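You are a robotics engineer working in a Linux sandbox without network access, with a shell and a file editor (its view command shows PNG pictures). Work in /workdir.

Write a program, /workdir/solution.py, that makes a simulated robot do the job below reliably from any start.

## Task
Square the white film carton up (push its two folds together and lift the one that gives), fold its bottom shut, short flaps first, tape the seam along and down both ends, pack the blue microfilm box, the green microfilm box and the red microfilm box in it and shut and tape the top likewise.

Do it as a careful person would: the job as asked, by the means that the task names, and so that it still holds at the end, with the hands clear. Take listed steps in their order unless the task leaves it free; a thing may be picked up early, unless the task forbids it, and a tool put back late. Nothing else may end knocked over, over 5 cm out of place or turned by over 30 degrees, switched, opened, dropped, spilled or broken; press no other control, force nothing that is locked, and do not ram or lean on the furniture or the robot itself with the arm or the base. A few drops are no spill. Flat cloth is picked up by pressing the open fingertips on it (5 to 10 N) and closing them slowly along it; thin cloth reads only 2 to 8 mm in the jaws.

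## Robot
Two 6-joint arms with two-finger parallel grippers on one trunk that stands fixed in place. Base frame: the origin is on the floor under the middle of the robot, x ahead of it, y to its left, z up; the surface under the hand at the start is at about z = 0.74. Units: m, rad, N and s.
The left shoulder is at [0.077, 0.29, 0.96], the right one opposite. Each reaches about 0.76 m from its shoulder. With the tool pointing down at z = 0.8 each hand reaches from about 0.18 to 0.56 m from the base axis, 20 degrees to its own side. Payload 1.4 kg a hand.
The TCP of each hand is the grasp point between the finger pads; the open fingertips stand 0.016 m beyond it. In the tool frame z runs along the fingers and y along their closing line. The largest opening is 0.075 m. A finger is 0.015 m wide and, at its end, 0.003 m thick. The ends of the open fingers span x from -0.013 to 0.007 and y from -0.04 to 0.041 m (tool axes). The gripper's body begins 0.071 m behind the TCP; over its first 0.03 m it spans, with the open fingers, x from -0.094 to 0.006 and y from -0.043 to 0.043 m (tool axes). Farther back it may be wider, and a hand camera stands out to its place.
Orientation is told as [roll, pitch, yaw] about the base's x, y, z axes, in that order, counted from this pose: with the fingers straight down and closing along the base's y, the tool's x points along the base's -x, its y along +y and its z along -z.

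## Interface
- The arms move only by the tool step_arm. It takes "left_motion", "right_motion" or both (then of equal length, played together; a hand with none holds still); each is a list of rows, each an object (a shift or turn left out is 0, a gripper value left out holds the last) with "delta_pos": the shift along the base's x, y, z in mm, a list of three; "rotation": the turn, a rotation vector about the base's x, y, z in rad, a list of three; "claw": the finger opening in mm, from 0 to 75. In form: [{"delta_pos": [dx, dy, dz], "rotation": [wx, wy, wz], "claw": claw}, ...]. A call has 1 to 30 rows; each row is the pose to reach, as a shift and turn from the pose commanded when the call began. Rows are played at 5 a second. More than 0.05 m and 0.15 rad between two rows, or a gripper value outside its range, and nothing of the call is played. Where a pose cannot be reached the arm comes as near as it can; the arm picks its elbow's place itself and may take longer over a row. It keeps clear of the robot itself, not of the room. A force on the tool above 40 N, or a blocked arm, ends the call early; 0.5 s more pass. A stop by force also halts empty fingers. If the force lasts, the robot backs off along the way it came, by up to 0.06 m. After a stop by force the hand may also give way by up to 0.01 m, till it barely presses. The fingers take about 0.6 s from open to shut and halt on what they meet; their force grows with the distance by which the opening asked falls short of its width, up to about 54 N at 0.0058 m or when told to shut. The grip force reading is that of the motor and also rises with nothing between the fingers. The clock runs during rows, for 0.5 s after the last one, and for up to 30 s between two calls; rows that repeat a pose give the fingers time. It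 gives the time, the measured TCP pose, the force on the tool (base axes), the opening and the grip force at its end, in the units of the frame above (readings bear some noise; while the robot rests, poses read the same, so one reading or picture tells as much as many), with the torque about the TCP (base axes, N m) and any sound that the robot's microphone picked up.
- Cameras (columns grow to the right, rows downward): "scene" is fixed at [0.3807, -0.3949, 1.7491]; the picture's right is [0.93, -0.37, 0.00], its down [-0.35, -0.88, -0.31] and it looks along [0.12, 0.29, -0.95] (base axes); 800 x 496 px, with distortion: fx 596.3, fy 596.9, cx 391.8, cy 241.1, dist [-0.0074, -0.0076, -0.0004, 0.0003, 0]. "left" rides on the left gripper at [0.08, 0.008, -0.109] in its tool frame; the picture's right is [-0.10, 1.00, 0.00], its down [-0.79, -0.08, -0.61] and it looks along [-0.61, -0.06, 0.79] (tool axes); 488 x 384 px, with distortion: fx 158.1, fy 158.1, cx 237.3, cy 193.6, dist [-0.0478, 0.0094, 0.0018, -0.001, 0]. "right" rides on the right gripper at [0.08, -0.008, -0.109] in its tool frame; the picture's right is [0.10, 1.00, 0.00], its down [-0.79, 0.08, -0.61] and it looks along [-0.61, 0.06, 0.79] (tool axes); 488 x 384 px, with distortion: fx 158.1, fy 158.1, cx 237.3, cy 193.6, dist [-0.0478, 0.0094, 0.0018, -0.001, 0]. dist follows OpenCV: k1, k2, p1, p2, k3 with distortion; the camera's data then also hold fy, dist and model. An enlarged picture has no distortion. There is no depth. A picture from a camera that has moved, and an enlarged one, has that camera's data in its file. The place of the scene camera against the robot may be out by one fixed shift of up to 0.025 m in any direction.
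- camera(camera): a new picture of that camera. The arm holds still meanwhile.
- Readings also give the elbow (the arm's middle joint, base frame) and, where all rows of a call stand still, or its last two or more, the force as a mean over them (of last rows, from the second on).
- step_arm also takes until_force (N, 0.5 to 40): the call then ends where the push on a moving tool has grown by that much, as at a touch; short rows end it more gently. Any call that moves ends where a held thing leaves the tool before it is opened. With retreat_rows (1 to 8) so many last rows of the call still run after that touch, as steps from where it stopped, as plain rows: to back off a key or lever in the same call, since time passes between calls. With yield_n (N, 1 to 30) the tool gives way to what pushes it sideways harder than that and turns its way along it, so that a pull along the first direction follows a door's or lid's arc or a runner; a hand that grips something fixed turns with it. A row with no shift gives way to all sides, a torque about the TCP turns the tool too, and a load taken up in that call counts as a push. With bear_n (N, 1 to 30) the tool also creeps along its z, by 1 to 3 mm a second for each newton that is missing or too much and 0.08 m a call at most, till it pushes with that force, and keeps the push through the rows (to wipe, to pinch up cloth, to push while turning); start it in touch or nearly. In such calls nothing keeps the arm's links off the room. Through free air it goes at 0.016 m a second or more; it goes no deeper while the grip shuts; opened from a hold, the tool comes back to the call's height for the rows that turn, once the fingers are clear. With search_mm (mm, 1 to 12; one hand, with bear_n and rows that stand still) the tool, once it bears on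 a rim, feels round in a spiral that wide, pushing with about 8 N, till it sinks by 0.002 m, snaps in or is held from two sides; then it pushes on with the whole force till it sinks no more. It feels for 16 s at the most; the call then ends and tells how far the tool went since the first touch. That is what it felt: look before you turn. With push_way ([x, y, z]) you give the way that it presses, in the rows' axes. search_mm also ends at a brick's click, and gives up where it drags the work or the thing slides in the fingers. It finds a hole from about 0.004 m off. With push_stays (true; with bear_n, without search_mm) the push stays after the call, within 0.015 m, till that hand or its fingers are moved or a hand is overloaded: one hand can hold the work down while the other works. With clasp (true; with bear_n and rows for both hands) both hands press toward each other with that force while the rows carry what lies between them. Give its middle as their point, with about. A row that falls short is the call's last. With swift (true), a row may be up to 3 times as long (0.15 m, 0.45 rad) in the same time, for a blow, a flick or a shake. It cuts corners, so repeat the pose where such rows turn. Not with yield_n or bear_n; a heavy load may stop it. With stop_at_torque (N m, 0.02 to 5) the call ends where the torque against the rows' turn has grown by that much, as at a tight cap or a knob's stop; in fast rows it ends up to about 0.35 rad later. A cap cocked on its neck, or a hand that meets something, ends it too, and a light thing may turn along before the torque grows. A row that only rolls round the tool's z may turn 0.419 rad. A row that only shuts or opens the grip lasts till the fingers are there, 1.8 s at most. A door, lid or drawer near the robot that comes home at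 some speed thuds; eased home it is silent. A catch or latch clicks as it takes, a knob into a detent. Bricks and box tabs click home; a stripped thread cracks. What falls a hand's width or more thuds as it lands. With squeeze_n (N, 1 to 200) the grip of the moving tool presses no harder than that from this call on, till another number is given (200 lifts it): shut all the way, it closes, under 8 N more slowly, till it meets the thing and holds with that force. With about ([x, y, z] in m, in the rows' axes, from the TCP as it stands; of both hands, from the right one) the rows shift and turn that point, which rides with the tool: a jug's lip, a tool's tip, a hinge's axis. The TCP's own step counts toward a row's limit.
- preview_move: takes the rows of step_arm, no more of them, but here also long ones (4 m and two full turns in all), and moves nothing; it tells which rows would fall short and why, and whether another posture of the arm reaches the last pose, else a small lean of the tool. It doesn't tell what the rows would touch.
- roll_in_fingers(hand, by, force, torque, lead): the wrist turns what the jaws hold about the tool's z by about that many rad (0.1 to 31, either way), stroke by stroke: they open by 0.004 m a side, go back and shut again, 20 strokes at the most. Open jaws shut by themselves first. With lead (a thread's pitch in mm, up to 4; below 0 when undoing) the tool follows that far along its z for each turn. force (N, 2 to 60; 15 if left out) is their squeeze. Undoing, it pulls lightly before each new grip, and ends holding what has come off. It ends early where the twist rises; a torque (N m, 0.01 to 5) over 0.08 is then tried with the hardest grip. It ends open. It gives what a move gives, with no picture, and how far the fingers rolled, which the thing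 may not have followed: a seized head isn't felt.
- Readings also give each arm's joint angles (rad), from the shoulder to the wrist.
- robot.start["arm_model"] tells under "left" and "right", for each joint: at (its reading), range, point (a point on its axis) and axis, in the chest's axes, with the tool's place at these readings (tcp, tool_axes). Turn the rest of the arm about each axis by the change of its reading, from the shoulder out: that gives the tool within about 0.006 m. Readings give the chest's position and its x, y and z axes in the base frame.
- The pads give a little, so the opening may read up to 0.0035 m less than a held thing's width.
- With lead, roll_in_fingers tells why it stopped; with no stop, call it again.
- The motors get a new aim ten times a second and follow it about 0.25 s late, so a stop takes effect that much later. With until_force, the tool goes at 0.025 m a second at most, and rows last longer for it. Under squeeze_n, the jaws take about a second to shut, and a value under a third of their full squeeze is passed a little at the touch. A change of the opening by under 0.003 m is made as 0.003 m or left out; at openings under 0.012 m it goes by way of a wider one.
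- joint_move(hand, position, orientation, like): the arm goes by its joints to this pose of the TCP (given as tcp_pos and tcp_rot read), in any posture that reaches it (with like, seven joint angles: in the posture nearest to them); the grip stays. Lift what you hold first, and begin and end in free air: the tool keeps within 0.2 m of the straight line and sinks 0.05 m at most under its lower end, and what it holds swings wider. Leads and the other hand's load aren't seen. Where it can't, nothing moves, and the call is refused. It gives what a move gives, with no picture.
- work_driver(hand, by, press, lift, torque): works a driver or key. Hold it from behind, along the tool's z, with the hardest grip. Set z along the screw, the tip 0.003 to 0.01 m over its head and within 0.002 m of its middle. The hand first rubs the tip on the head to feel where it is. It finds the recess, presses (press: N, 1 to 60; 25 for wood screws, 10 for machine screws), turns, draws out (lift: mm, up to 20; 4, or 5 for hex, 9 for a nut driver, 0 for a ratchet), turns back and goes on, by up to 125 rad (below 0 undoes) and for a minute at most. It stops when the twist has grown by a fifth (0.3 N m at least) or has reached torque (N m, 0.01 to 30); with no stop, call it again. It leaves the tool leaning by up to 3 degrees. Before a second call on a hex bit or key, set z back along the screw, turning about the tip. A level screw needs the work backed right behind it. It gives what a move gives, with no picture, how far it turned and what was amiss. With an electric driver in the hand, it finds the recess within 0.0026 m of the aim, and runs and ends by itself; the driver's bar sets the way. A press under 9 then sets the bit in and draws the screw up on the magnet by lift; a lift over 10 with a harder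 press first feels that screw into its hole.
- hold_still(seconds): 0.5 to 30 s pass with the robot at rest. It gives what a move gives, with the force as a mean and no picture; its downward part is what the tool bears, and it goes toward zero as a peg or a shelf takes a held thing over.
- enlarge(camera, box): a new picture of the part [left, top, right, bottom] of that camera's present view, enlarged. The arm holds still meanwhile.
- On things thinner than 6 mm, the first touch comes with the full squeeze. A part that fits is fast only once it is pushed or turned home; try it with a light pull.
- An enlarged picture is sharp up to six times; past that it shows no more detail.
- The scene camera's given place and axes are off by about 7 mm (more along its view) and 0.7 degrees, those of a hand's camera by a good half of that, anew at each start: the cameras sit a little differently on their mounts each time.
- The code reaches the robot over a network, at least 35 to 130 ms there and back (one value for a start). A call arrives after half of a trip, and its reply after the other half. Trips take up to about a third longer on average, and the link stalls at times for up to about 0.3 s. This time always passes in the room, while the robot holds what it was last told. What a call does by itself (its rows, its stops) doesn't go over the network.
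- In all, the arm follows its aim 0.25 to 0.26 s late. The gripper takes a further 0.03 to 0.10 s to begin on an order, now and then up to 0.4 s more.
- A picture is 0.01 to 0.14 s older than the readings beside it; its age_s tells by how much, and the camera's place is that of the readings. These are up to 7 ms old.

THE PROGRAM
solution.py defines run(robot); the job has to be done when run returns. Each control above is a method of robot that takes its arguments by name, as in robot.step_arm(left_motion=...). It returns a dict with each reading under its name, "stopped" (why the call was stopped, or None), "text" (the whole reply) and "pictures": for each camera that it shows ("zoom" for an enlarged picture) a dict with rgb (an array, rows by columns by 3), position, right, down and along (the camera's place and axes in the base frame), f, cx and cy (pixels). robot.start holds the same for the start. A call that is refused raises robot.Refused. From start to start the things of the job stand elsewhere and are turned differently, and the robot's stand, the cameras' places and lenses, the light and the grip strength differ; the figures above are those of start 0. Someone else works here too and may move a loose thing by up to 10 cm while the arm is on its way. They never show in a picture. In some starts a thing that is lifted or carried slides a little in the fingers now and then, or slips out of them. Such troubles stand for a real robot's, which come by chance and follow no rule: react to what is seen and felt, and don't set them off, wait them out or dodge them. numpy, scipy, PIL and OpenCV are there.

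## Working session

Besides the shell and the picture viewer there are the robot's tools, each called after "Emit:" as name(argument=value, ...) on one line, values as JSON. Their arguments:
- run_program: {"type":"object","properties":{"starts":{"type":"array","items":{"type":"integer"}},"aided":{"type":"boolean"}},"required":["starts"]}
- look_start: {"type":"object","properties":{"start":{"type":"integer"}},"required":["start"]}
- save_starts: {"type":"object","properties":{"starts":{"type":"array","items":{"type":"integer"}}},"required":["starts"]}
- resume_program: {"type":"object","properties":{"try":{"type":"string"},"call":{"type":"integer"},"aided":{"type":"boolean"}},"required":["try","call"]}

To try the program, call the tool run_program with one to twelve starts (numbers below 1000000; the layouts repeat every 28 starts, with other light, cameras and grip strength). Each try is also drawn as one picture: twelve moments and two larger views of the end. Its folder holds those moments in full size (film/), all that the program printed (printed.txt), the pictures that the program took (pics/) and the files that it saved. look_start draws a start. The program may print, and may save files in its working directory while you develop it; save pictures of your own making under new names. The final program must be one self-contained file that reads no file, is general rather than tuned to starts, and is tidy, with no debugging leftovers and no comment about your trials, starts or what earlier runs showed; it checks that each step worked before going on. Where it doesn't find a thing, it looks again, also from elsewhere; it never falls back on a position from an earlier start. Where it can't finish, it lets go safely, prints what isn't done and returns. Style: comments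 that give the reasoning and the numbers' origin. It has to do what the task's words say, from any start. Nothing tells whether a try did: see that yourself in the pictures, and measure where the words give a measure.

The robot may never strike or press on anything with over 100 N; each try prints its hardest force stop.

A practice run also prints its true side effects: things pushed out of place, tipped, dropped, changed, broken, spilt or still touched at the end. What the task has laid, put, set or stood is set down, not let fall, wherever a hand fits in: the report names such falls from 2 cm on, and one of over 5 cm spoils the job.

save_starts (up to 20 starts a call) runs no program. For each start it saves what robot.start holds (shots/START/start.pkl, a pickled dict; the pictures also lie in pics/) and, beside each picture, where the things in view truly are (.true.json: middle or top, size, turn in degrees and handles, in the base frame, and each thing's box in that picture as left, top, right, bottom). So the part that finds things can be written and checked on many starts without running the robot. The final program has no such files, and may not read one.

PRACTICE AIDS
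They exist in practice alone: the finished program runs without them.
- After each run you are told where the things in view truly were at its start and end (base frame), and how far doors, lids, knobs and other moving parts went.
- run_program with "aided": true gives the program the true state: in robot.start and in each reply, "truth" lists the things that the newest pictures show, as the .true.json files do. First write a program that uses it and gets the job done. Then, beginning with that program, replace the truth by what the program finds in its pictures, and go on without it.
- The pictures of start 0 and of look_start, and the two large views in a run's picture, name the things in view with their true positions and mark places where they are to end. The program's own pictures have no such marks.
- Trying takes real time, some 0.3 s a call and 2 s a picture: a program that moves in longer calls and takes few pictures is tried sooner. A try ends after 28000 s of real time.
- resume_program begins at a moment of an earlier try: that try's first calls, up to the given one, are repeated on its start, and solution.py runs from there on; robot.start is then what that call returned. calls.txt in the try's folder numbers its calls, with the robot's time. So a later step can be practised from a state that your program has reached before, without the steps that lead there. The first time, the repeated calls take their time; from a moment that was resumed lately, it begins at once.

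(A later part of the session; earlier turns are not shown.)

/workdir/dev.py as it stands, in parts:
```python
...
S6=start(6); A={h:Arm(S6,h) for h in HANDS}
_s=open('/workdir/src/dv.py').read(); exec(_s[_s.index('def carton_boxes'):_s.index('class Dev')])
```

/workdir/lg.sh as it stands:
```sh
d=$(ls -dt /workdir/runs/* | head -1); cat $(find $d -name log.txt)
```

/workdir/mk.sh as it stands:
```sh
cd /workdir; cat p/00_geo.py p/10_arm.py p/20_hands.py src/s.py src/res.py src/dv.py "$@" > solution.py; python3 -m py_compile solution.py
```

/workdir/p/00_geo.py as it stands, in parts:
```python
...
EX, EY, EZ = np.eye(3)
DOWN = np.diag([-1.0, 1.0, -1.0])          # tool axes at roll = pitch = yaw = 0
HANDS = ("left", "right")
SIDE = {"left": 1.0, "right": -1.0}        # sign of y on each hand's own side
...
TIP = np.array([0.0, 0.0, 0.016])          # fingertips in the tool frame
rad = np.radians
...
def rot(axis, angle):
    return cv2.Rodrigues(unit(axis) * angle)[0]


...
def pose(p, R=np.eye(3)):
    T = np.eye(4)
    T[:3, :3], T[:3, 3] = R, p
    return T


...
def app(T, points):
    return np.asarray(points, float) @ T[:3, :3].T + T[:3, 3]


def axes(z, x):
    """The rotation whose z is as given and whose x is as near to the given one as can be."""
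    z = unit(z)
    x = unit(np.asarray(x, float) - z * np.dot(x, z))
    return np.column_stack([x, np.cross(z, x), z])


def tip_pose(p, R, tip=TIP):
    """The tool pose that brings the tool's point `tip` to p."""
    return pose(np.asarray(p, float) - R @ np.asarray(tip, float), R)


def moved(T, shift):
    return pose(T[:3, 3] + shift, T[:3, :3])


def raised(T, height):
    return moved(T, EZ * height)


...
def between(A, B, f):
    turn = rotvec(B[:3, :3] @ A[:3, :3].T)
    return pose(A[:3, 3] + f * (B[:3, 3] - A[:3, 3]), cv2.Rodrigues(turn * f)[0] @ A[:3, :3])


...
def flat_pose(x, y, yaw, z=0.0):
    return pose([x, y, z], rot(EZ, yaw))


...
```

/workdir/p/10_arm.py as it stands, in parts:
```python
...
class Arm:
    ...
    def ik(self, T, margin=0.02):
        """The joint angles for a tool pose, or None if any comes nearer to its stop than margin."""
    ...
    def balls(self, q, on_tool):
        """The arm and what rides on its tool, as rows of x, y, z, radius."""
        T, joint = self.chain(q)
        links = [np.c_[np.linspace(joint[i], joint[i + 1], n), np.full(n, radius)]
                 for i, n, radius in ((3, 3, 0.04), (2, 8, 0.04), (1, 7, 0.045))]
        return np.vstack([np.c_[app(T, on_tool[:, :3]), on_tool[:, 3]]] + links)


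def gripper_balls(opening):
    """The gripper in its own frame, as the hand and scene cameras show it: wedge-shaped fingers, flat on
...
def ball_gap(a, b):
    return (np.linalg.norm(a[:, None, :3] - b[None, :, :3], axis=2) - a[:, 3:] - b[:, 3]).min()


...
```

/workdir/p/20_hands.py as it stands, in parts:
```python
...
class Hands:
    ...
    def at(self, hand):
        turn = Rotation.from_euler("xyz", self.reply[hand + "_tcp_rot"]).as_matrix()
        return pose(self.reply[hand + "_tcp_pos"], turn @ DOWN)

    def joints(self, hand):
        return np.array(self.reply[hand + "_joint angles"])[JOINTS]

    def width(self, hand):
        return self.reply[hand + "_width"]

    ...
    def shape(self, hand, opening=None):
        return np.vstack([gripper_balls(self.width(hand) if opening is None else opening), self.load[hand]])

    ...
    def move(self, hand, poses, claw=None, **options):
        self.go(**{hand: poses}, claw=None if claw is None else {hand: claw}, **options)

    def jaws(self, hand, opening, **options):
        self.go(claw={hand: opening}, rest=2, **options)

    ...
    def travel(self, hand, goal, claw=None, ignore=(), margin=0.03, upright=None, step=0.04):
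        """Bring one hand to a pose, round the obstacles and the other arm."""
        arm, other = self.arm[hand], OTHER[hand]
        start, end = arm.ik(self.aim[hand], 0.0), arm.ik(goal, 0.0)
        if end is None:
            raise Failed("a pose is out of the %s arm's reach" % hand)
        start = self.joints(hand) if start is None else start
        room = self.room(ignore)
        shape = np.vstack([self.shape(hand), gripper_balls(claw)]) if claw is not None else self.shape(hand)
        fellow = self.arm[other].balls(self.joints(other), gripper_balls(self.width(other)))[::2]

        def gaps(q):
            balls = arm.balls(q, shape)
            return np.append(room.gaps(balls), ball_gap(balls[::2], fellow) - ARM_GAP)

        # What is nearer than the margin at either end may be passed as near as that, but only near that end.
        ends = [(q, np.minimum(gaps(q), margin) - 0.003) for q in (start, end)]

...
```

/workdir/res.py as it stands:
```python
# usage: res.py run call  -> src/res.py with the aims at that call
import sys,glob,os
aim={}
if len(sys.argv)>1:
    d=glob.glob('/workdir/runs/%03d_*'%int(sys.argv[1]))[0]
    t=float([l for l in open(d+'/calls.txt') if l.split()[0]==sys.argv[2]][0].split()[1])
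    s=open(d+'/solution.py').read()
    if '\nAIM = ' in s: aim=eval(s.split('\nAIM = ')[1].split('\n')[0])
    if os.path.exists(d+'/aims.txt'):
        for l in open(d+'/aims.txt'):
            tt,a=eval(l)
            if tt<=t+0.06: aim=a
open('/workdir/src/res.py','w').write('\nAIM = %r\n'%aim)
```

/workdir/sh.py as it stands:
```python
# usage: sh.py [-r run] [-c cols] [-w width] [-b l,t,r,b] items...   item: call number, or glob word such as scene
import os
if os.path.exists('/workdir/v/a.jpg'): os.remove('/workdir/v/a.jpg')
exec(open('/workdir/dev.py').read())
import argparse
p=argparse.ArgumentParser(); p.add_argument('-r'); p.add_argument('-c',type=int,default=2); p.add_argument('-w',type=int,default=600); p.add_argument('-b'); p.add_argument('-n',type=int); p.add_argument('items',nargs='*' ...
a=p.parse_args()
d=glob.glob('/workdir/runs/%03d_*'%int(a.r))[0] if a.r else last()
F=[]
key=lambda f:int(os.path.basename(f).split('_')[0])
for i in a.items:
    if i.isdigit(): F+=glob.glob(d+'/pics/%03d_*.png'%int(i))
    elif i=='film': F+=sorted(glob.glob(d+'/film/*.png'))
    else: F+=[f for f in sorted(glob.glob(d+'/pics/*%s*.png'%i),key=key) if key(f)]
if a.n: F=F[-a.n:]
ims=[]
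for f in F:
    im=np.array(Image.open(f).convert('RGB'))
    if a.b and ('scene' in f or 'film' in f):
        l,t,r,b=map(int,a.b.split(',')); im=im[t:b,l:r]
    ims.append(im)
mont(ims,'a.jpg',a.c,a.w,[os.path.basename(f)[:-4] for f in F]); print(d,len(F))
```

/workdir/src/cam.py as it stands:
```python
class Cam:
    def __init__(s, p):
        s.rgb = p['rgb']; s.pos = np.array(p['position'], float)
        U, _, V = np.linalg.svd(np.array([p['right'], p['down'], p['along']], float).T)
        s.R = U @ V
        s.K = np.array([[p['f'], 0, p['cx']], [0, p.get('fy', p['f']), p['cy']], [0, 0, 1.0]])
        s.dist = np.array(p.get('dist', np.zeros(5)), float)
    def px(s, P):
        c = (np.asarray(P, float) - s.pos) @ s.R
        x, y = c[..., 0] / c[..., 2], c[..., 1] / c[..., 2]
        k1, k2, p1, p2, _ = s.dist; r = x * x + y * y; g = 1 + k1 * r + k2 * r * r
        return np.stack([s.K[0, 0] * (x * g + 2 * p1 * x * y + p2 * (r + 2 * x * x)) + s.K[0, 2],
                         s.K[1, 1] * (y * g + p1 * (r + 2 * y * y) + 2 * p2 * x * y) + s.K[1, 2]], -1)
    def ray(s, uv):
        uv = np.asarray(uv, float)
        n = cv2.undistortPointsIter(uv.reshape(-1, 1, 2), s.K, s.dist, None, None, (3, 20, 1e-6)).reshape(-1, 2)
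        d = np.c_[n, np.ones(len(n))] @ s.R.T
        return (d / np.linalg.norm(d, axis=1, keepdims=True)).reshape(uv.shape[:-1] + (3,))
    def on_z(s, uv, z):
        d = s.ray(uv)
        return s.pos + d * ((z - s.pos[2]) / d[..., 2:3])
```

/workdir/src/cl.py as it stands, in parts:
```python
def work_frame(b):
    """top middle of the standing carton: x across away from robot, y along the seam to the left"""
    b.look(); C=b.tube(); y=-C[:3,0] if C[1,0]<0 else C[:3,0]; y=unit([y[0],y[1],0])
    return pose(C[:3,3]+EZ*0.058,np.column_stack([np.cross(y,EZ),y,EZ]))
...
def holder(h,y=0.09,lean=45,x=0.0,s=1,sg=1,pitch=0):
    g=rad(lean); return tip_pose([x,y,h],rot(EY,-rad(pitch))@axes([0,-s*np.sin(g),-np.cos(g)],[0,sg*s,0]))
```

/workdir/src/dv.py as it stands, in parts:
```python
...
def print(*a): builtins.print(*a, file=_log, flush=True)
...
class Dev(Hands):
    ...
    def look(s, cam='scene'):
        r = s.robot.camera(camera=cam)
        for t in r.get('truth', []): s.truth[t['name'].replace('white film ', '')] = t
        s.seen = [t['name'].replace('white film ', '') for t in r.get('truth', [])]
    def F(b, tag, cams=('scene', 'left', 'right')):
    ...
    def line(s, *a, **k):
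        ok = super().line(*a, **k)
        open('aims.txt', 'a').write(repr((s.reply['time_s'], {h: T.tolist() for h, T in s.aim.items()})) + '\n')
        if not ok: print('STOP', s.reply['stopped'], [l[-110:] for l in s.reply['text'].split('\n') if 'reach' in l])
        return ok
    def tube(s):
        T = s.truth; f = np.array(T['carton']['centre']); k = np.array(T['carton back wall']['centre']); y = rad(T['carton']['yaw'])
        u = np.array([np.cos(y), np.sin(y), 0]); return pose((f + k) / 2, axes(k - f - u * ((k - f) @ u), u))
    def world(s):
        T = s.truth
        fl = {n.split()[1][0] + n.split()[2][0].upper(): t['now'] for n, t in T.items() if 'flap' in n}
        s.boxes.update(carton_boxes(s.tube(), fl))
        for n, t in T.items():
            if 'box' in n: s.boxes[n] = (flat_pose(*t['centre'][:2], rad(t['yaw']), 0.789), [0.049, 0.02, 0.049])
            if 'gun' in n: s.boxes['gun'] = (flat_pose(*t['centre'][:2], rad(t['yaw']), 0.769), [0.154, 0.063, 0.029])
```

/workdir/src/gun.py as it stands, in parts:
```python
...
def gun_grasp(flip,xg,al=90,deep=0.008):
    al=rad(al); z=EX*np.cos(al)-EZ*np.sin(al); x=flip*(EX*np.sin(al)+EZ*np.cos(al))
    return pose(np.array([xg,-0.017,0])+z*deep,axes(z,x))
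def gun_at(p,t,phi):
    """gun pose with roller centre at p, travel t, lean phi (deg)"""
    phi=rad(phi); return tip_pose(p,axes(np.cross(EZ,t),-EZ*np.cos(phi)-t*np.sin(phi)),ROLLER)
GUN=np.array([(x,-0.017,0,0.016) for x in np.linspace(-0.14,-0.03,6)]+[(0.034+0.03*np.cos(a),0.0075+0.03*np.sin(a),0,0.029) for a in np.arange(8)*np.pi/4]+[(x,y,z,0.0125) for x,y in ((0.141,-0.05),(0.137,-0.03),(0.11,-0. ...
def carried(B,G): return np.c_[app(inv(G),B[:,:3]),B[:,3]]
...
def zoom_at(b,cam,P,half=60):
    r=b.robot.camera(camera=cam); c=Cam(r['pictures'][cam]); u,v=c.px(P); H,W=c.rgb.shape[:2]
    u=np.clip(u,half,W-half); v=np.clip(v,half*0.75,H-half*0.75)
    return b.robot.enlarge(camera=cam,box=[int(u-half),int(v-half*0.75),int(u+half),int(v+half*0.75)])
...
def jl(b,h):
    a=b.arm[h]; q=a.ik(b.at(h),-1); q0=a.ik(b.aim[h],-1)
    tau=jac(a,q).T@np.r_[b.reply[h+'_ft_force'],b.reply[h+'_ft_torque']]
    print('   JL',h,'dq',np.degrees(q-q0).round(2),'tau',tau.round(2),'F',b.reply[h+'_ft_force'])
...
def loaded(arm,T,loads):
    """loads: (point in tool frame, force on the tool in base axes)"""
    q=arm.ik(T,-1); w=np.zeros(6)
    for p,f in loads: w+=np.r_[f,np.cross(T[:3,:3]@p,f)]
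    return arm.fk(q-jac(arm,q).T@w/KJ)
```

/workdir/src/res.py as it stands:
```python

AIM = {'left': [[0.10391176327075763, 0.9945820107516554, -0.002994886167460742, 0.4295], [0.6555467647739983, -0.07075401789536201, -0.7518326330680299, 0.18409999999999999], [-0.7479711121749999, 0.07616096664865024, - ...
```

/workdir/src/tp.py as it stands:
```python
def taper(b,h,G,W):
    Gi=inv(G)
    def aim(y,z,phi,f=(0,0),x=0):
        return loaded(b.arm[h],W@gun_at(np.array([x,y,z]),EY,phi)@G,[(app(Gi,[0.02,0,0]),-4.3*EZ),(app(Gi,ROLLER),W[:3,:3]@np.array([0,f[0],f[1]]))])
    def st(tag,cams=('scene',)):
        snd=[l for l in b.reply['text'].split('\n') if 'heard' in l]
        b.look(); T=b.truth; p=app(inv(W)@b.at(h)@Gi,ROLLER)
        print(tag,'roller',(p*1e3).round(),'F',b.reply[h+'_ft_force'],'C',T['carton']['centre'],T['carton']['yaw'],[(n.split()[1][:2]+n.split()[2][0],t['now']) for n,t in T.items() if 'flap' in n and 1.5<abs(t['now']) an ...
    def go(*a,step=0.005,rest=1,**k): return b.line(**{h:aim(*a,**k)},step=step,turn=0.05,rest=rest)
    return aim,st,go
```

View /workdir/v/a.jpg

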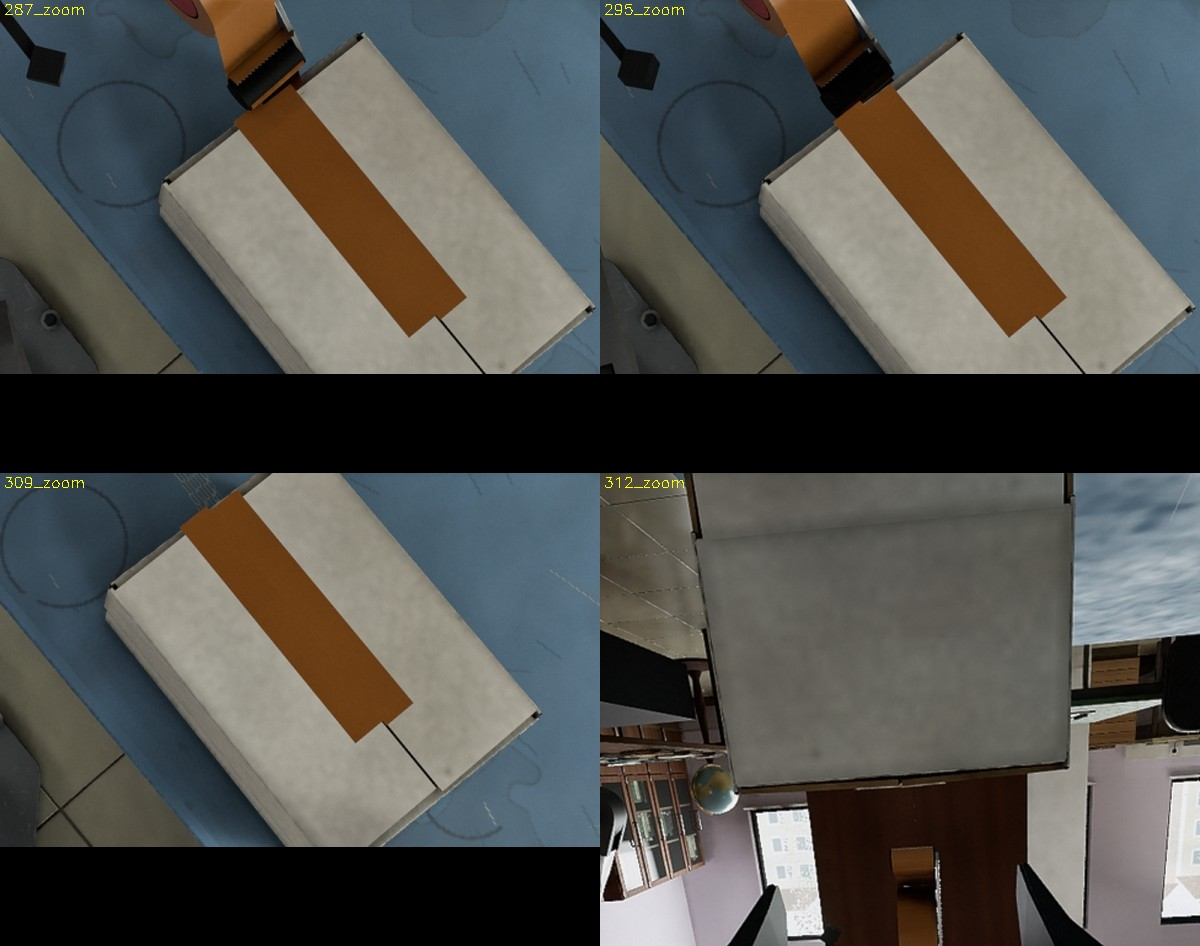

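```bash
cd /workdir
python3 - <<'E'
import re
s=open('/workdir/p/20_hands.py').read()
s=s.replace("fellow = self.arm[other].balls(self.joints(other), gripper_balls(self.width(other)))[::2]","fellow = self.arm[other].balls(self.joints(other), self.shape(other))[::2]")
open('/workdir/p/20_hands.py','w').write(s)
s=open('/workdir/src/dv.py').read()
s=s.replace("        if not ok: print('STOP'","        for l in s.reply['text'].split('\\n'):\n            if 'heard' in l: print('      ',l)\n        if not ok: print('STOP'")
open('/workdir/src/dv.py','w').write(s)
E
cat > t5.py <<'E'
exec(open('dev.py').read()); exec(open('src/gun.py').read()); exec(open('src/cl.py').read())
G=gun_grasp(1,-0.05); sh=np.vstack([gripper_balls(0.022),carried(GUN,G)])
for top in (0.942,0.86):
  for cx,cy,yaw in ((0.443,-0.15,0),(0.443,-0.22,0),(0.38,-0.2,0),(0.52,-0.2,0),(0.52,-0.2,15),(0.443,-0.2,-15),(0.443,-0.15,15)):
    W=flat_pose(cx,cy,rad(yaw),top); Q=[A['right'].ik(W@gun_at(np.array([0,y,z]),EY,phi)@G,-1) for y,z,phi in ((0.12,0.016,85),(0.136,-0.05,90),(0.14,-0.05,70),(-0.136,-0.05,-25),(-0.12,0.016,10))]
    if any(q is None for q in Q): print(top,cx,cy,yaw,'unreach',[q is None for q in Q]); continue
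    o=''
    for y,lean,pitch in ((0.05,40,0),(0.0,40,0),(0.0,20,10),(0.0,30,-10),(-0.05,30,0)):
        q=A['left'].ik(W@holder(0,y=y,lean=lean,pitch=pitch),0.03)
        o+=' --' if q is None else ' %.3f'%min(ball_gap(A['left'].balls(q,gripper_balls(0.035)),A['right'].balls(r,sh)) for r in Q[:3])
    print(top,cx,cy,yaw,o,np.degrees(Q[1]).round(),np.degrees(Q[3]).round())
E
python3 t5.py
```

```text
0.942 0.443 -0.15 0  -0.038 -- -- -- -- [ 67.  72.  60. -42. 157. -90.] [-27. -13. 147. -44.  63.  25.]
0.942 0.443 -0.22 0  -- -- -- -- -- [ 64.  59.  88. -57. 154. -90.] [-40.  -4. 139. -45.  50.  25.]
0.942 0.38 -0.2 0  -0.038 -0.014 -- -- -- [ 71.  58.  90. -58. 161. -90.] [-46. -19. 151. -42.  44.  25.]
0.942 0.52 -0.2 0  -- -- -- -- -- [ 57.  70.  64. -44. 147. -90.] [-29.   7. 128. -45.  61.  25.]
0.942 0.52 -0.2 15  -- -- -- -- -- [ 63.  53. 101. -64. 138. -90.] [-28.  23. 107. -40.  47.  25.]
0.942 0.443 -0.2 -15  -- -- -- -- -- [ 57.  82.  39. -31. 162. -90.] [-36. -29. 156. -37.  69.  25.]
0.942 0.443 -0.15 15  -0.038 -0.014 -- -- -- [ 74.  56.  94. -60. 149. -90.] [-26.   5. 130. -45.  49.  25.]
0.86 0.443 -0.15 0  -0.038 -0.014 -- -- -- [ 67.  85.  52. -47. 157. -90.] [-27.   5. 156. -72.  63.  25.]
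0.86 0.443 -0.22 0  -0.038 -- -- -- -- [ 64.  72.  83. -65. 154. -90.] [-40.  12. 147. -70.  50.  25.]
0.86 0.38 -0.2 0  -0.038 -0.014 -- -- -- [ 71.  72.  85. -66. 161. -90.] [-46.   1. 161. -72.  44.  25.]
0.86 0.52 -0.2 0  -- -- -- -- -- [ 57.  83.  57. -50. 147. -90.] [-29.  21. 135. -65.  61.  25.]
0.86 0.52 -0.2 15  -- -- -- -- -- [ 63.  68.  95. -73. 138. -90.] [-28.  33. 113. -57.  47.  25.]
0.86 0.443 -0.2 -15 unreach [False, True, False, False, False]
0.86 0.443 -0.15 15  -0.038 -0.014 -- -- -- [ 74.  70.  89. -69. 149. -90.] [-26.  19. 137. -66.  49.  25.]
```

```bash
cd /workdir; cat > t5.py <<'E'
exec(open('dev.py').read()); exec(open('src/gun.py').read()); exec(open('src/cl.py').read())
print(A['left'].length, A['left'].shoulder, A['left'].wrist, np.degrees(A['left'].lo), np.degrees(A['left'].hi))
G=gun_grasp(1,-0.05); sh=np.vstack([gripper_balls(0.022),carried(GUN,G)])[::2]; gl=gripper_balls(0.0)[::2]
for top in (0.942,0.86):
  for cx,cy,yaw in ((0.443,-0.15,0),(0.38,-0.15,0),(0.443,-0.1,15),(0.5,-0.1,25),(0.4,-0.1,15),(0.45,-0.05,30)):
    W=flat_pose(cx,cy,rad(yaw),top); Q=[A['right'].ik(W@gun_at(np.array([0,y,z]),EY,phi)@G,0) for y,z,phi in ((0.125,0.016,85),(0.136,-0.05,90),(0.14,-0.05,70),(-0.136,-0.05,-25),(-0.12,0.016,10))]
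    if any(q is None for q in Q): print(top,cx,cy,yaw,'unreach',[q is None for q in Q]); continue
    RB=np.vstack([A['right'].balls(r,sh) for r in Q[:3]]); res=[]
    for x,y,lean,pitch,roll in itertools.product((-0.05,0,0.05),(0.03,0.06,0.09),(-10,0,15,30),(-10,0,15,30),range(-180,180,45)):
        T=W@tip_pose([x,y,0],holder(0,lean=lean,pitch=pitch)[:3,:3]@rot(EZ,rad(roll)))
        q=A['left'].ik(T,0.03)
        if q is not None: res.append((round(ball_gap(A['left'].balls(q,gl),RB),3),x,y,lean,pitch,roll))
    res.sort(reverse=True); print(top,cx,cy,yaw,len(res),[tuple(map(float,r)) for r in res[:2]])
E
python3 t5.py
```

```text
[0.264 0.252 0.074] [0.02  0.041] [-0.044  0.    -0.166] [-148.  -88.    2.  -88.    2. -118.] [173. 118. 175.  88. 178. 118.]
0.942 0.443 -0.15 0 226 [(0.062, -0.05, 0.06, 30.0, 15.0, -45.0), (0.059, -0.05, 0.09, 15.0, 15.0, -45.0)]
0.942 0.38 -0.15 0 359 [(0.05, 0.0, 0.03, 30.0, 30.0, -45.0), (0.05, -0.05, 0.06, 30.0, 15.0, -45.0)]
0.942 0.443 -0.1 15 379 [(0.045, -0.05, 0.09, 15.0, 15.0, 90.0), (0.045, -0.05, 0.06, 30.0, 30.0, 0.0)]
0.942 0.5 -0.1 25 296 [(0.055, -0.05, 0.06, 30.0, 30.0, -45.0), (0.053, -0.05, 0.06, 30.0, 30.0, 0.0)]
0.942 0.4 -0.1 15 472 [(0.025, -0.05, 0.09, 30.0, 30.0, 0.0), (0.025, -0.05, 0.06, 30.0, 15.0, 90.0)]
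0.942 0.45 -0.05 30 481 [(0.028, -0.05, 0.09, 30.0, 30.0, 45.0), (0.028, -0.05, 0.09, 30.0, 30.0, -45.0)]
0.86 0.443 -0.15 0 328 [(0.065, -0.05, 0.03, 30.0, 15.0, -45.0), (0.063, -0.05, 0.06, 15.0, 15.0, -45.0)]
0.86 0.38 -0.15 0 480 [(0.06, -0.05, 0.03, 30.0, 0.0, -45.0), (0.059, 0.0, 0.03, 15.0, 15.0, -90.0)]
0.86 0.443 -0.1 15 512 [(0.064, -0.05, 0.03, 30.0, 30.0, -90.0), (0.062, -0.05, 0.06, 30.0, 15.0, -45.0)]
0.86 0.5 -0.1 25 400 [(0.073, -0.05, 0.03, 30.0, 15.0, -45.0), (0.072, -0.05, 0.03, 30.0, 30.0, -45.0)]
0.86 0.4 -0.1 15 619 [(0.035, 0.0, 0.06, 30.0, 30.0, -45.0), (0.035, 0.0, 0.03, 30.0, 30.0, -90.0)]
0.86 0.45 -0.05 30 634 [(0.042, 0.0, 0.03, 30.0, 30.0, -90.0), (0.042, -0.05, 0.06, 30.0, 0.0, -45.0)]
```

```bash
cd /workdir; python3 res.py 43 237; cat > e24.py <<'E'
def run(robot):
    b=Dev(robot); h='right'; G=gun_grasp(1,-0.05); W=work_frame(b); aim,st,go=taper(b,h,G,W); b.world(); b.load[h]=carried(GUN,G)
    LH=lambda z: W@tip_pose([-0.045,0.06,z],holder(0,lean=30,pitch=15)[:3,:3]@rot(EZ,rad(-45)))
    b.travel('left',pose([0.3,0.42,1.0],DOWN),0.0)
    go(0.11,0.016,45,(0,4)); go(0.112,0.016,80,(0,3)); st('end')
    b.travel('left',LH(0.03),margin=0.02); st('left there')
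    b.move('left',LH(0.0035),step=0.008); b.move('left',loaded(b.arm['left'],LH(0.0035),[(TIP,10*EZ)]),step=0.005,rest=2); jl(b,'left'); b.look()
    go(0.126,0.016,85,(0,1)); st('corner')
    go(0.136,0.003,90,(1,0)); st('corner')
    go(0.136,-0.008,95,(5,0)); st('corner')
    go(0.136,-0.03,95,(5,0)); st('down')
    go(0.136,-0.055,95,(5,0)); st('down')
    go(0.136,-0.055,80,(4,0)); st('tilt')
    go(0.14,-0.055,68,(4,0)); st('tilt')
    go(0.17,-0.055,70); st('off')
    b.move('left',[b.at('left'),LH(0.03)]); b.travel('left',pose([0.3,0.42,1.0],DOWN),0.07)
    go(0.2,0.0,40,step=0.03); go(0.2,0.1,15,step=0.03); go(-0.2,0.1,0,step=0.03); st('off')
    zoom_at(b,'scene',app(W,[0,0.0,-0.01]),100)
    b.world(); b.travel('left',W@holder(0.03,y=0.24,lean=70),0.07); zoom_at(b,'left',app(W,[0,0.12,-0.02]),90)
E
sh mk.sh src/cam.py src/gun.py src/cl.py src/tp.py e24.py
```

```text
(no output)
```

Emit:
resume_program(try="043_start27", call=237, aided=true)

```text
start 27: the program ran to its end; ended at 367 s after 38 calls; force stops 0; side effects: film tape gun is still touched; picture: runs/045_start27/film.png
truly, at the start (base frame, m): white film carton middle [0.47, -0.134, 0.742], turned -98.0 degrees; blue microfilm box middle [0.436, 0.24, 0.789], turned 102.0 degrees; white film carton inside top [0.419, -0.126, 0.828], turned -98.0 degrees; green microfilm box middle [0.547, 0.079, 0.789], turned 19.0 degrees; red microfilm box middle [0.672, 0.229, 0.789], turned 69.0 degrees; white film carton left bottom flap middle [0.379, -0.085, 0.749], turned to 0.0 degrees (shut 90.0, open 0.0); white film carton front bottom flap middle [0.37, -0.12, 0.742], turned to 0.0 degrees (shut 90.0, open 0.0); white film carton back bottom flap middle [0.346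, -0.288, 0.752], turned to 0.0 degrees (shut 90.0, open 0.0); white film carton left wall middle [0.475, -0.099, 0.749], turned to 2.0 degrees (shut 90.0, open 0.0); white film carton back wall middle [0.447, -0.302, 0.752], turned to 178.0 degrees (shut 90.0, open 0.0); white film carton left top flap middle [0.572, -0.112, 0.749], turned to 0.0 degrees (shut 90.0, open 0.0); white film carton front top flap middle [0.571, -0.148, 0.742], turned to 0.0 degrees (shut 90.0, open 0.0); white film carton back top flap middle [0.547, -0.316, 0.752], turned to 0.0 degrees (shut 90.0, open 0.0)
truly, at the end (base frame, m): white film carton middle [0.358, -0.145, 0.884], turned -92.0 degrees; blue microfilm box middle [0.436, 0.24, 0.789], turned 102.0 degrees; white film carton inside top [0.445, -0.148, 0.936], turned -92.0 degrees; green microfilm box middle [0.544, 0.102, 0.789], turned -2.0 degrees; red microfilm box middle [0.672, 0.229, 0.789], turned 69.0 degrees; red tape gun middle [0.432, -0.399, 1.176], turned 71.0 degrees; white film carton left wall middle [0.449, -0.028, 0.884], turned to 88.6 degrees (shut 90.0, open 0.0); white film carton left bottom flap middle [0.447, -0.071, 0.938], turned to 89.7 degrees (shut 90.0, open 0.0); white film carton left top flap middle [0.449, -0.028, 0.787], turned to -0.0 degrees (shut 90.0, open 0.0); white film carton front bottom flap middle [0.401, -0.146, 0.943], turned to 89.1 degrees (shut 90.0, open 0.0); white film carton back bottom flap middle [0.488, -0.154, 0.943], turned to 88.7 degrees (shut 90.0, open 0.0); white film carton back wall middle [0.531, -0.155, 0.884], turned to 91.4 degrees (shut 90.0, open 0.0); white film carton right bottom flap middle [0.442, -0.229, 0.938], turned to 89.7 degrees (shut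 90.0, open 0.0); white film carton front top flap middle [0.358, -0.145, 0.783], turned to -0.3 degrees (shut 90.0, open 0.0); white film carton back top flap middle [0.53, -0.155, 0.783], turned to 1.3 degrees (shut 90.0, open 0.0); white film carton right wall middle [0.44, -0.272, 0.884], turned to 88.6 degrees (shut 90.0, open 0.0)
truly, parts that move: white film carton left bottom flap turns from 90 (shut) to 0 (open) degrees: 0 at the start, 0 to 89.7 on the way, 89.7 at the end; white film carton front bottom flap turns from 90 (shut) to 0 (open) degrees: 0 at the start, 0 to 89.1 on the way, 89.1 at the end; white film carton back bottom flap turns from 90 (shut) to 0 (open) degrees: 0 at the start, 0 to 88.7 on the way, 88.7 at the end; white film carton left wall turns from 90 (shut) to 0 (open) degrees: 2 at the start, 2 to 88.6 on the way, 88.6 at the end; white film carton back wall turns from 90 (shut) to 0 (open) degrees: 178 at the start, 91.4 to 178 on the way, 91.4 at the end; white film carton left top flap turns from 90 (shut) to 0 (open) degrees: 0 at the start, 0 to 0 on the way, -0 at the end; white film carton front top flap turns from 90 (shut) to 0 (open) degrees: 0 at the start, -0.3 to 1.2 on the way, -0.3 at the end; white film carton back top flap turns from 90 (shut) to 0 (open) degrees: 0 at the start, 0 to 4.3 on the way, 1.3 at the end
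```

```bash
cd /workdir; sh lg.sh | cut -c1-200; python3 sh.py -c 2 -w 500 -n 2 zoom
```

```text
       heard: rip
end roller [ -2. 112.  18.] F [-1.7, -6.1, 0.2] C [0.356, -0.144, 0.884] -92.0 [('bab', 88.7), ('bat', 2.9)] []
left there roller [ -2. 113.  18.] F [-1.2, -2.6, -0.5] C [0.356, -0.144, 0.884] -92.0 [('bab', 88.7), ('bat', 2.9)] []
   JL left dq [ 0.01 -1.61 -0.12 -3.69 -1.77  0.21] tau [ 0.31 -7.29 -4.16 -0.34 -0.54  0.11] F [-3.2, 2.8, 15.0]
corner roller [ -0. 129.  13.] F [1.6, 3.3, -2.6] C [0.358, -0.145, 0.884] -92.0 [('bab', 88.7), ('bat', 4.3)] []
corner roller [ -4. 134.   4.] F [-5.9, -13.3, -1.2] C [0.358, -0.145, 0.884] -92.0 [('bab', 88.7), ('bat', 4.3)] []
       heard: rip
corner roller [ -8. 130.  -5.] F [-2.4, -3.5, -2.1] C [0.358, -0.145, 0.884] -92.0 [('bab', 88.7), ('bat', 4.3)] ['heard: rip']
down roller [ -8. 131. -26.] F [-3.4, -3.8, -2.2] C [0.358, -0.145, 0.884] -92.0 [('bab', 88.7), ('bat', 4.3)] []
down roller [ -8. 132. -50.] F [-2.4, -3.0, -1.6] C [0.358, -0.145, 0.884] -92.0 [('bab', 88.7), ('bat', 4.3)] []
       heard: rip
tilt roller [ -4. 132. -52.] F [3.3, 9.3, -5.8] C [0.358, -0.145, 0.884] -92.0 [('bab', 88.7), ('bat', 4.3)] ['heard: rip']
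tilt roller [ -5. 132. -49.] F [2.5, 6.9, -6.0] C [0.358, -0.145, 0.884] -92.0 [('bab', 88.7), ('bat', 4.3)] []
off roller [ -1. 170. -53.] F [-2.4, -6.1, -3.5] C [0.358, -0.145, 0.884] -92.0 [('bab', 88.7), ('bat', 4.3)] []
       heard: snap
off roller [  -4. -199.   94.] F [-0.7, 0.3, -5.3] C [0.358, -0.145, 0.884] -92.0 [('bab', 88.7), ('bat', 4.3)] []
/workdir/runs/045_start27 2
```

View /workdir/v/a.jpg

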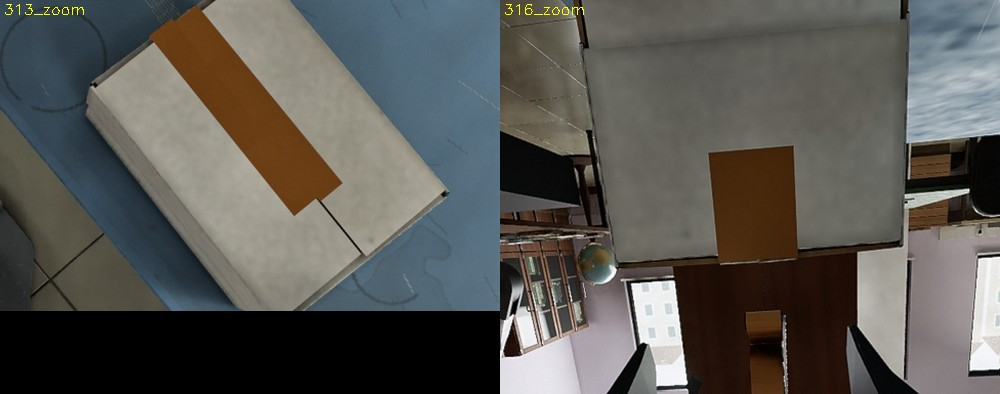

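```bash
cd /workdir
cat >> src/cl.py <<'E'
def clasp(s,p,g=55,half=0.1235,cam=1,back=0):
    """hand on side s (+1 left) with both fingertips on the end wall; p pitch (0 forward, 90 down)"""
    p,g=rad(p),rad(g); z=np.array([np.cos(g)*np.cos(p),-s*np.sin(g),-np.cos(g)*np.sin(p)])
    return tip_pose(s*EY*(half+back),axes(z,-cam*s*EY),(0.007 if cam>0 else -0.006,0,0.016))
E
cat > t5.py <<'E'
exec(open('dev.py').read()); exec(open('src/gun.py').read()); exec(open('src/cl.py').read())
for cam in (1,-1):
 for g in (45,60):
  for cx,cy in ((0.36,-0.15),(0.44,-0.15),(0.52,-0.15),(0.44,0),(0.56,0)):
    o=''
    for z in (0.83,0.92):
      o+=' z%.2f '%z
      for h in HANDS:
        for p in range(-30,121,15):
            T=pose([cx,cy,z])@clasp(SIDE[h],p,g,cam=cam); q=A[h].ik(T,0.04)
            o+='.' if q is None else ('#' if (lambda B:(B[:,2]-B[:,3]).min())(A[h].balls(q,gripper_balls(0.06)))>0.75 else 't')
        o+=' '
    print(cam,g,cx,cy,o)
E
python3 t5.py
```

```text
1 45 0.36 -0.15  z0.83 ....##..... ...########  z0.92 ...###..... ...#######. 
1 45 0.44 -0.15  z0.83 ....###.... ...#######.  z0.92 ...####.... ...######.. 
1 45 0.52 -0.15  z0.83 ...#####... ...######..  z0.92 ..######... ..######... 
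1 45 0.44 0  z0.83 ....####### ....#######  z0.92 ...#######. ...#######. 
1 45 0.56 0  z0.83 ...######.. ...######..  z0.92 ..#######.. ..#######.. 
1 60 0.36 -0.15  z0.83 .....#..... ...########  z0.92 ...###..... ...######.. 
1 60 0.44 -0.15  z0.83 ...###..... ...#######.  z0.92 ..####..... ..######... 
1 60 0.52 -0.15  z0.83 ..#####.... ..######...  z0.92 .######.... ..######... 
1 60 0.44 0  z0.83 ...######## ...########  z0.92 ...######## ...######## 
1 60 0.56 0  z0.83 ..########. ..########.  z0.92 ..#######.. ..#######.. 
-1 45 0.36 -0.15  z0.83 ....####### .......###.  z0.92 ...######## .......##.. 
-1 45 0.44 -0.15  z0.83 ....####### ....######.  z0.92 ...#######. ...######.. 
-1 45 0.52 -0.15  z0.83 ...######.. ...######..  z0.92 ..#######.. ...#####... 
-1 45 0.44 0  z0.83 ....####### ....#######  z0.92 ...#######. ...#######. 
-1 45 0.56 0  z0.83 ...######.. ...######..  z0.92 ..#######.. ..#######.. 
-1 60 0.36 -0.15  z0.83 .....###### ...........  z0.92 ...######## ........... 
-1 60 0.44 -0.15  z0.83 ....####### ...........  z0.92 ...######## ........... 
-1 60 0.52 -0.15  z0.83 ...#######. ...#.......  z0.92 ..########. ..##....... 
-1 60 0.44 0  z0.83 ....####### ....#######  z0.92 ...#######. ...#######. 
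-1 60 0.56 0  z0.83 ...######.. ...######..  z0.92 ..#######.. ..#######.. 
```

```bash
cd /workdir; tail -2 runs/045*/calls.txt; python3 res.py 45 $(tail -1 runs/045*/calls.txt | cut -d' ' -f1); cat > src/ro.py <<'E'
def carry(b,K,K2,over,p0=30,g=60,cam=(1,1),press=0.010,w=0.06,via=None):
    """K: frame on the clasp axis (y along it), K2 where it goes"""
    P=lambda K,back: [K@clasp(SIDE[h],p0,g,cam=c,back=back) for h,c in zip(HANDS,cam)]
    for h,T in zip(HANDS,P(K,0.03)): b.travel(h,T,w,margin=0.015)
    b.go(*P(K,0.005),step=0.015); b.go(*P(K,-press),step=0.005,rest=2); b.F('clasped',('scene',))
    via=(K[:3,3]+K2[:3,3])/2 if via is None else via
    way=[raised(K,0.02),pose([via[0],via[1],over],K[:3,:3])]+[pose([via[0],via[1],over],between(K,K2,f)[:3,:3]) for f in (0.2,0.4,0.6,0.8,1)]+[raised(K2,0.02)]
    L=[P(k,-press) for k in way]
    b.go([l[0] for l in L[:2]],[l[1] for l in L[:2]],step=0.015); b.F('lifted',('scene',))
    b.go([l[0] for l in L[2:]],[l[1] for l in L[2:]],step=0.015,turn=0.08,rest=1); b.F('turned',('scene',)); print(b.tube())
    b.go(*P(K2,-press),step=0.006,rest=1); b.go(*P(K2,0.004),step=0.006); b.go(*P(K2,0.03),step=0.015); b.F('set',('scene',)); print(b.tube()); b.world()
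E
cat > e25.py <<'E'
def run(robot):
    b=Dev(robot); h='right'; G=gun_grasp(1,-0.05); W=work_frame(b); b.world(); b.load[h]=carried(GUN,G); b.boxes.pop('gun',None)
    T2=flat_pose(0.42,-0.6,rad(50),0.769)
    b.travel(h,raised(T2@G,0.06)); b.move(h,T2@G,step=0.008); b.jaws(h,0.06); b.move(h,raised(T2@G,0.09)); b.load[h]=np.zeros((0,4)); b.F('put'); b.world()
    K=moved(W,-EZ*0.058); K2=pose([0.46,-0.06,0.8285],rot(EY,rad(90)))
    carry(b,K,K2,0.92,via=(0.44,-0.03))
    C=b.tube(); K=pose(C[:3,3]+[-0.01,0,0.01]); K2=pose([0.46,-0.06,0.8015+0.01],rot(EY,rad(90)))
    carry(b,K,K2,0.88,via=(0.44,-0.03))
E
sh mk.sh src/cam.py src/gun.py src/cl.py src/ro.py e25.py
cat > t5.py <<'E'
exec(open('dev.py').read()); exec(open('src/gun.py').read()); exec(open('src/cl.py').read())
for P,p in (((0.445,-0.148,0.884),30),((0.44,-0.03,0.92),30),((0.44,-0.03,0.92),120),((0.46,-0.06,0.8285),120),((0.45,-0.06,0.84),30),((0.46,-0.06,0.81),120),((0.46,-0.03,0.81),120)):
  print(P,p,[None if (q:=A[h].ik(pose(P)@clasp(SIDE[h],p,60,back=bk),-1)) is None else np.degrees(q[3:]).round() for h in HANDS for bk in (-0.01,0.03)])
E
python3 t5.py
```

```text
274 367.4 s camera
275 367.4 s enlarge
(0.445, -0.148, 0.884) 30 [array([-59.,  52., 105.]), array([-59.,  46., 102.]), array([14., 15., 41.]), array([42., 15., 20.])]
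(0.44, -0.03, 0.92) 30 [array([-47.,  35.,  95.]), array([-40.,  29.,  89.]), array([-36.,  26.,  85.]), array([-22.,  21.,  74.])]
(0.44, -0.03, 0.92) 120 [array([71., 28., 99.]), array([81., 30., 88.]), array([86., 32., 84.]), array([93., 36., 76.])]
(0.46, -0.06, 0.8285) 120 [array([ 54.,  27., 107.]), array([65., 29., 96.]), array([83., 34., 78.]), array([91., 38., 72.])]
(0.45, -0.06, 0.84) 30 [array([-64.,  39.,  98.]), array([-60.,  33.,  93.]), array([-41.,  22.,  78.]), array([-24.,  18.,  65.])]
(0.46, -0.06, 0.81) 120 [array([ 52.,  27., 107.]), array([63., 29., 96.]), array([81., 34., 78.]), array([90., 38., 72.])]
(0.46, -0.03, 0.81) 120 [array([60., 28., 98.]), array([70., 30., 88.]), array([75., 32., 84.]), array([83., 35., 76.])]
```

```bash
cd /workdir; sed -i 's/p0=30/p0=22/' src/ro.py; sh mk.sh src/cam.py src/gun.py src/cl.py src/ro.py e25.py
```

```text
(no output)
```

Emit:
resume_program(try="045_start27", call=275, aided=true)

```text
start 27: the program crashed; ended at 407 s after 20 calls; force stops 1, the hardest at 42 N; side effects: film carton left is still touched; film carton right top is still touched; picture: runs/046_start27/film.png
truly, at the start (base frame, m): white film carton middle [0.47, -0.134, 0.742], turned -98.0 degrees; blue microfilm box middle [0.436, 0.24, 0.789], turned 102.0 degrees; white film carton inside top [0.419, -0.126, 0.828], turned -98.0 degrees; green microfilm box middle [0.547, 0.079, 0.789], turned 19.0 degrees; red microfilm box middle [0.672, 0.229, 0.789], turned 69.0 degrees; white film carton left bottom flap middle [0.379, -0.085, 0.749], turned to 0.0 degrees (shut 90.0, open 0.0); white film carton front bottom flap middle [0.37, -0.12, 0.742], turned to 0.0 degrees (shut 90.0, open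 0.0); white film carton back bottom flap middle [0.346, -0.288, 0.752], turned to 0.0 degrees (shut 90.0, open 0.0); white film carton left wall middle [0.475, -0.099, 0.749], turned to 2.0 degrees (shut 90.0, open 0.0); white film carton back wall middle [0.447, -0.302, 0.752], turned to 178.0 degrees (shut 90.0, open 0.0); white film carton left top flap middle [0.572, -0.112, 0.749], turned to 0.0 degrees (shut 90.0, open 0.0); white film carton front top flap middle [0.571, -0.148, 0.742], turned to 0.0 degrees (shut 90.0, open 0.0); white film carton back top flap middle [0.547, -0.316, 0.752], turned to 0.0 degrees (shut 90.0, open 0.0)
truly, at the end (base frame, m): white film carton middle [0.36, -0.061, 0.899], turned -93.0 degrees; blue microfilm box middle [0.43, 0.246, 0.792], turned 98.0 degrees; white film carton inside top [0.446, -0.073, 0.95], turned -93.0 degrees; green microfilm box middle [0.546, 0.109, 0.789], turned -7.0 degrees; red microfilm box middle [0.672, 0.229, 0.789], turned 69.0 degrees; white film carton left wall middle [0.453, 0.053, 0.915], turned to 88.7 degrees (shut 90.0, open 0.0); white film carton right wall middle [0.44, -0.188, 0.882], turned to 88.7 degrees (shut 90.0, open 0.0); white film carton right top flap middle [0.441, -0.175, 0.785], turned to 0.2 degrees (shut 90.0, open 0.0); white film carton left top flap middle [0.454, 0.066, 0.819], turned to 0.5 degrees (shut 90.0, open 0.0); white film carton left bottom flap middle [0.449, 0.003, 0.963], turned to 89.7 degrees (shut 90.0, open 0.0); white film carton right bottom flap middle [0.443, -0.153, 0.942], turned to 89.7 degrees (shut 90.0, open 0.0); white film carton back wall middle [0.533, -0.074, 0.899], turned to 91.3 degrees (shut 90.0, open 0.0); white film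 carton back bottom flap middle [0.489, -0.08, 0.957], turned to 88.7 degrees (shut 90.0, open 0.0); white film carton back top flap middle [0.534, -0.06, 0.798], turned to 0.6 degrees (shut 90.0, open 0.0); white film carton front bottom flap middle [0.402, -0.072, 0.957], turned to 89.1 degrees (shut 90.0, open 0.0); white film carton front top flap middle [0.361, -0.047, 0.798], turned to 0.3 degrees (shut 90.0, open 0.0)
truly, parts that move: white film carton left bottom flap turns from 90 (shut) to 0 (open) degrees: 0 at the start, 0 to 89.7 on the way, 89.7 at the end; white film carton front bottom flap turns from 90 (shut) to 0 (open) degrees: 0 at the start, 0 to 89.1 on the way, 89.1 at the end; white film carton back bottom flap turns from 90 (shut) to 0 (open) degrees: 0 at the start, 0 to 88.7 on the way, 88.7 at the end; white film carton left wall turns from 90 (shut) to 0 (open) degrees: 2 at the start, 2 to 88.7 on the way, 88.7 at the end; white film carton back wall turns from 90 (shut) to 0 (open) degrees: 178 at the start, 91.3 to 178 on the way, 91.3 at the end; white film carton left top flap turns from 90 (shut) to 0 (open) degrees: 0 at the start, 0 to 0.5 on the way, 0.5 at the end; white film carton front top flap turns from 90 (shut) to 0 (open) degrees: 0 at the start, -1.6 to 1.2 on the way, 0.3 at the end; white film carton back top flap turns from 90 (shut) to 0 (open) degrees: 0 at the start, 0 to 4.3 on the way, 0.6 at the end
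Traceback (most recent call last):
  File "solution.py", line 515, in run
    carry(b,K,K2,0.92,via=(0.44,-0.03))
    ~~~~~^^^^^^^^^^^^^^^^^^^^^^^^^^^^^^
  File "solution.py", line 509, in carry
    b.go(*P(K2,-press),step=0.006,rest=1); b.go(*P(K2,0.004),step=0.006); b.go(*P(K2,0.03),step=0.015); b.F('set',('scene',)); print(b.tube()); b.world()
    ~~~~^^^^^^^^^^^^^^^^^^^^^^^^^^^^^^^^^
  File "solution.py", line 311, in go
    raise Failed("a move was cut short: " + (self.reply["stopped"] or "out of reach"))
<run_path>.Failed: a move was cut short: stopped in row 3 (left hand): the force on the tool passed its limit at 42 N (the readings are from after the stop); the commanded pose is now the measured one
```

```bash
cd /workdir; sh lg.sh | cut -c1-200; python3 sh.py -c 3 -w 450 -n 9 -b 150,0,600,340 scene
```

```text
put bab=88.7 frb=89.1 leb=89.7 lew=88.6 rib=89.7 gun [0.427, -0.596, 0.769] y49 t0 C [0.358, -0.145, 0.884] y-92 t90 t=379.7 [-0. -1.  1.] [ 1.  3. -1.]
clasped bab=88.7 bat=2.7 frb=89.1 leb=89.7 lew=88.6 rib=89.7 gun [0.427, -0.596, 0.769] y49 t0 C [0.366, -0.142, 0.884] y-93 t90 t=396.9 [ 7.  5. -0.] [ 3. -5.  1.]
lifted bab=88.7 frb=89.1 leb=89.7 lew=88.6 rib=89.7 gun [0.427, -0.596, 0.769] y49 t0 C [0.366, -0.026, 0.915] y-92 t91 t=399.8 [ 9.  5. -9.] [ 9. -5. -1.]
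turned bab=88.7 frb=89.1 leb=89.7 lew=88.7 rib=89.7 gun [0.427, -0.596, 0.769] y49 t0 C [0.361, -0.061, 0.904] y-94 t90 t=405.8 [ 9. -1. 43.] [ -5.  -5. -10.]
[[-0.07   0.     0.998  0.448]
 [-0.998 -0.    -0.07  -0.069]
 [ 0.    -1.     0.     0.904]
 [ 0.     0.     0.     1.   ]]
STOP stopped in row 3 (left hand): the force on the tool passed its limit at 42 N (the readings are from after the stop); the commanded pose is now the measured one []
/workdir/runs/046_start27 5
```

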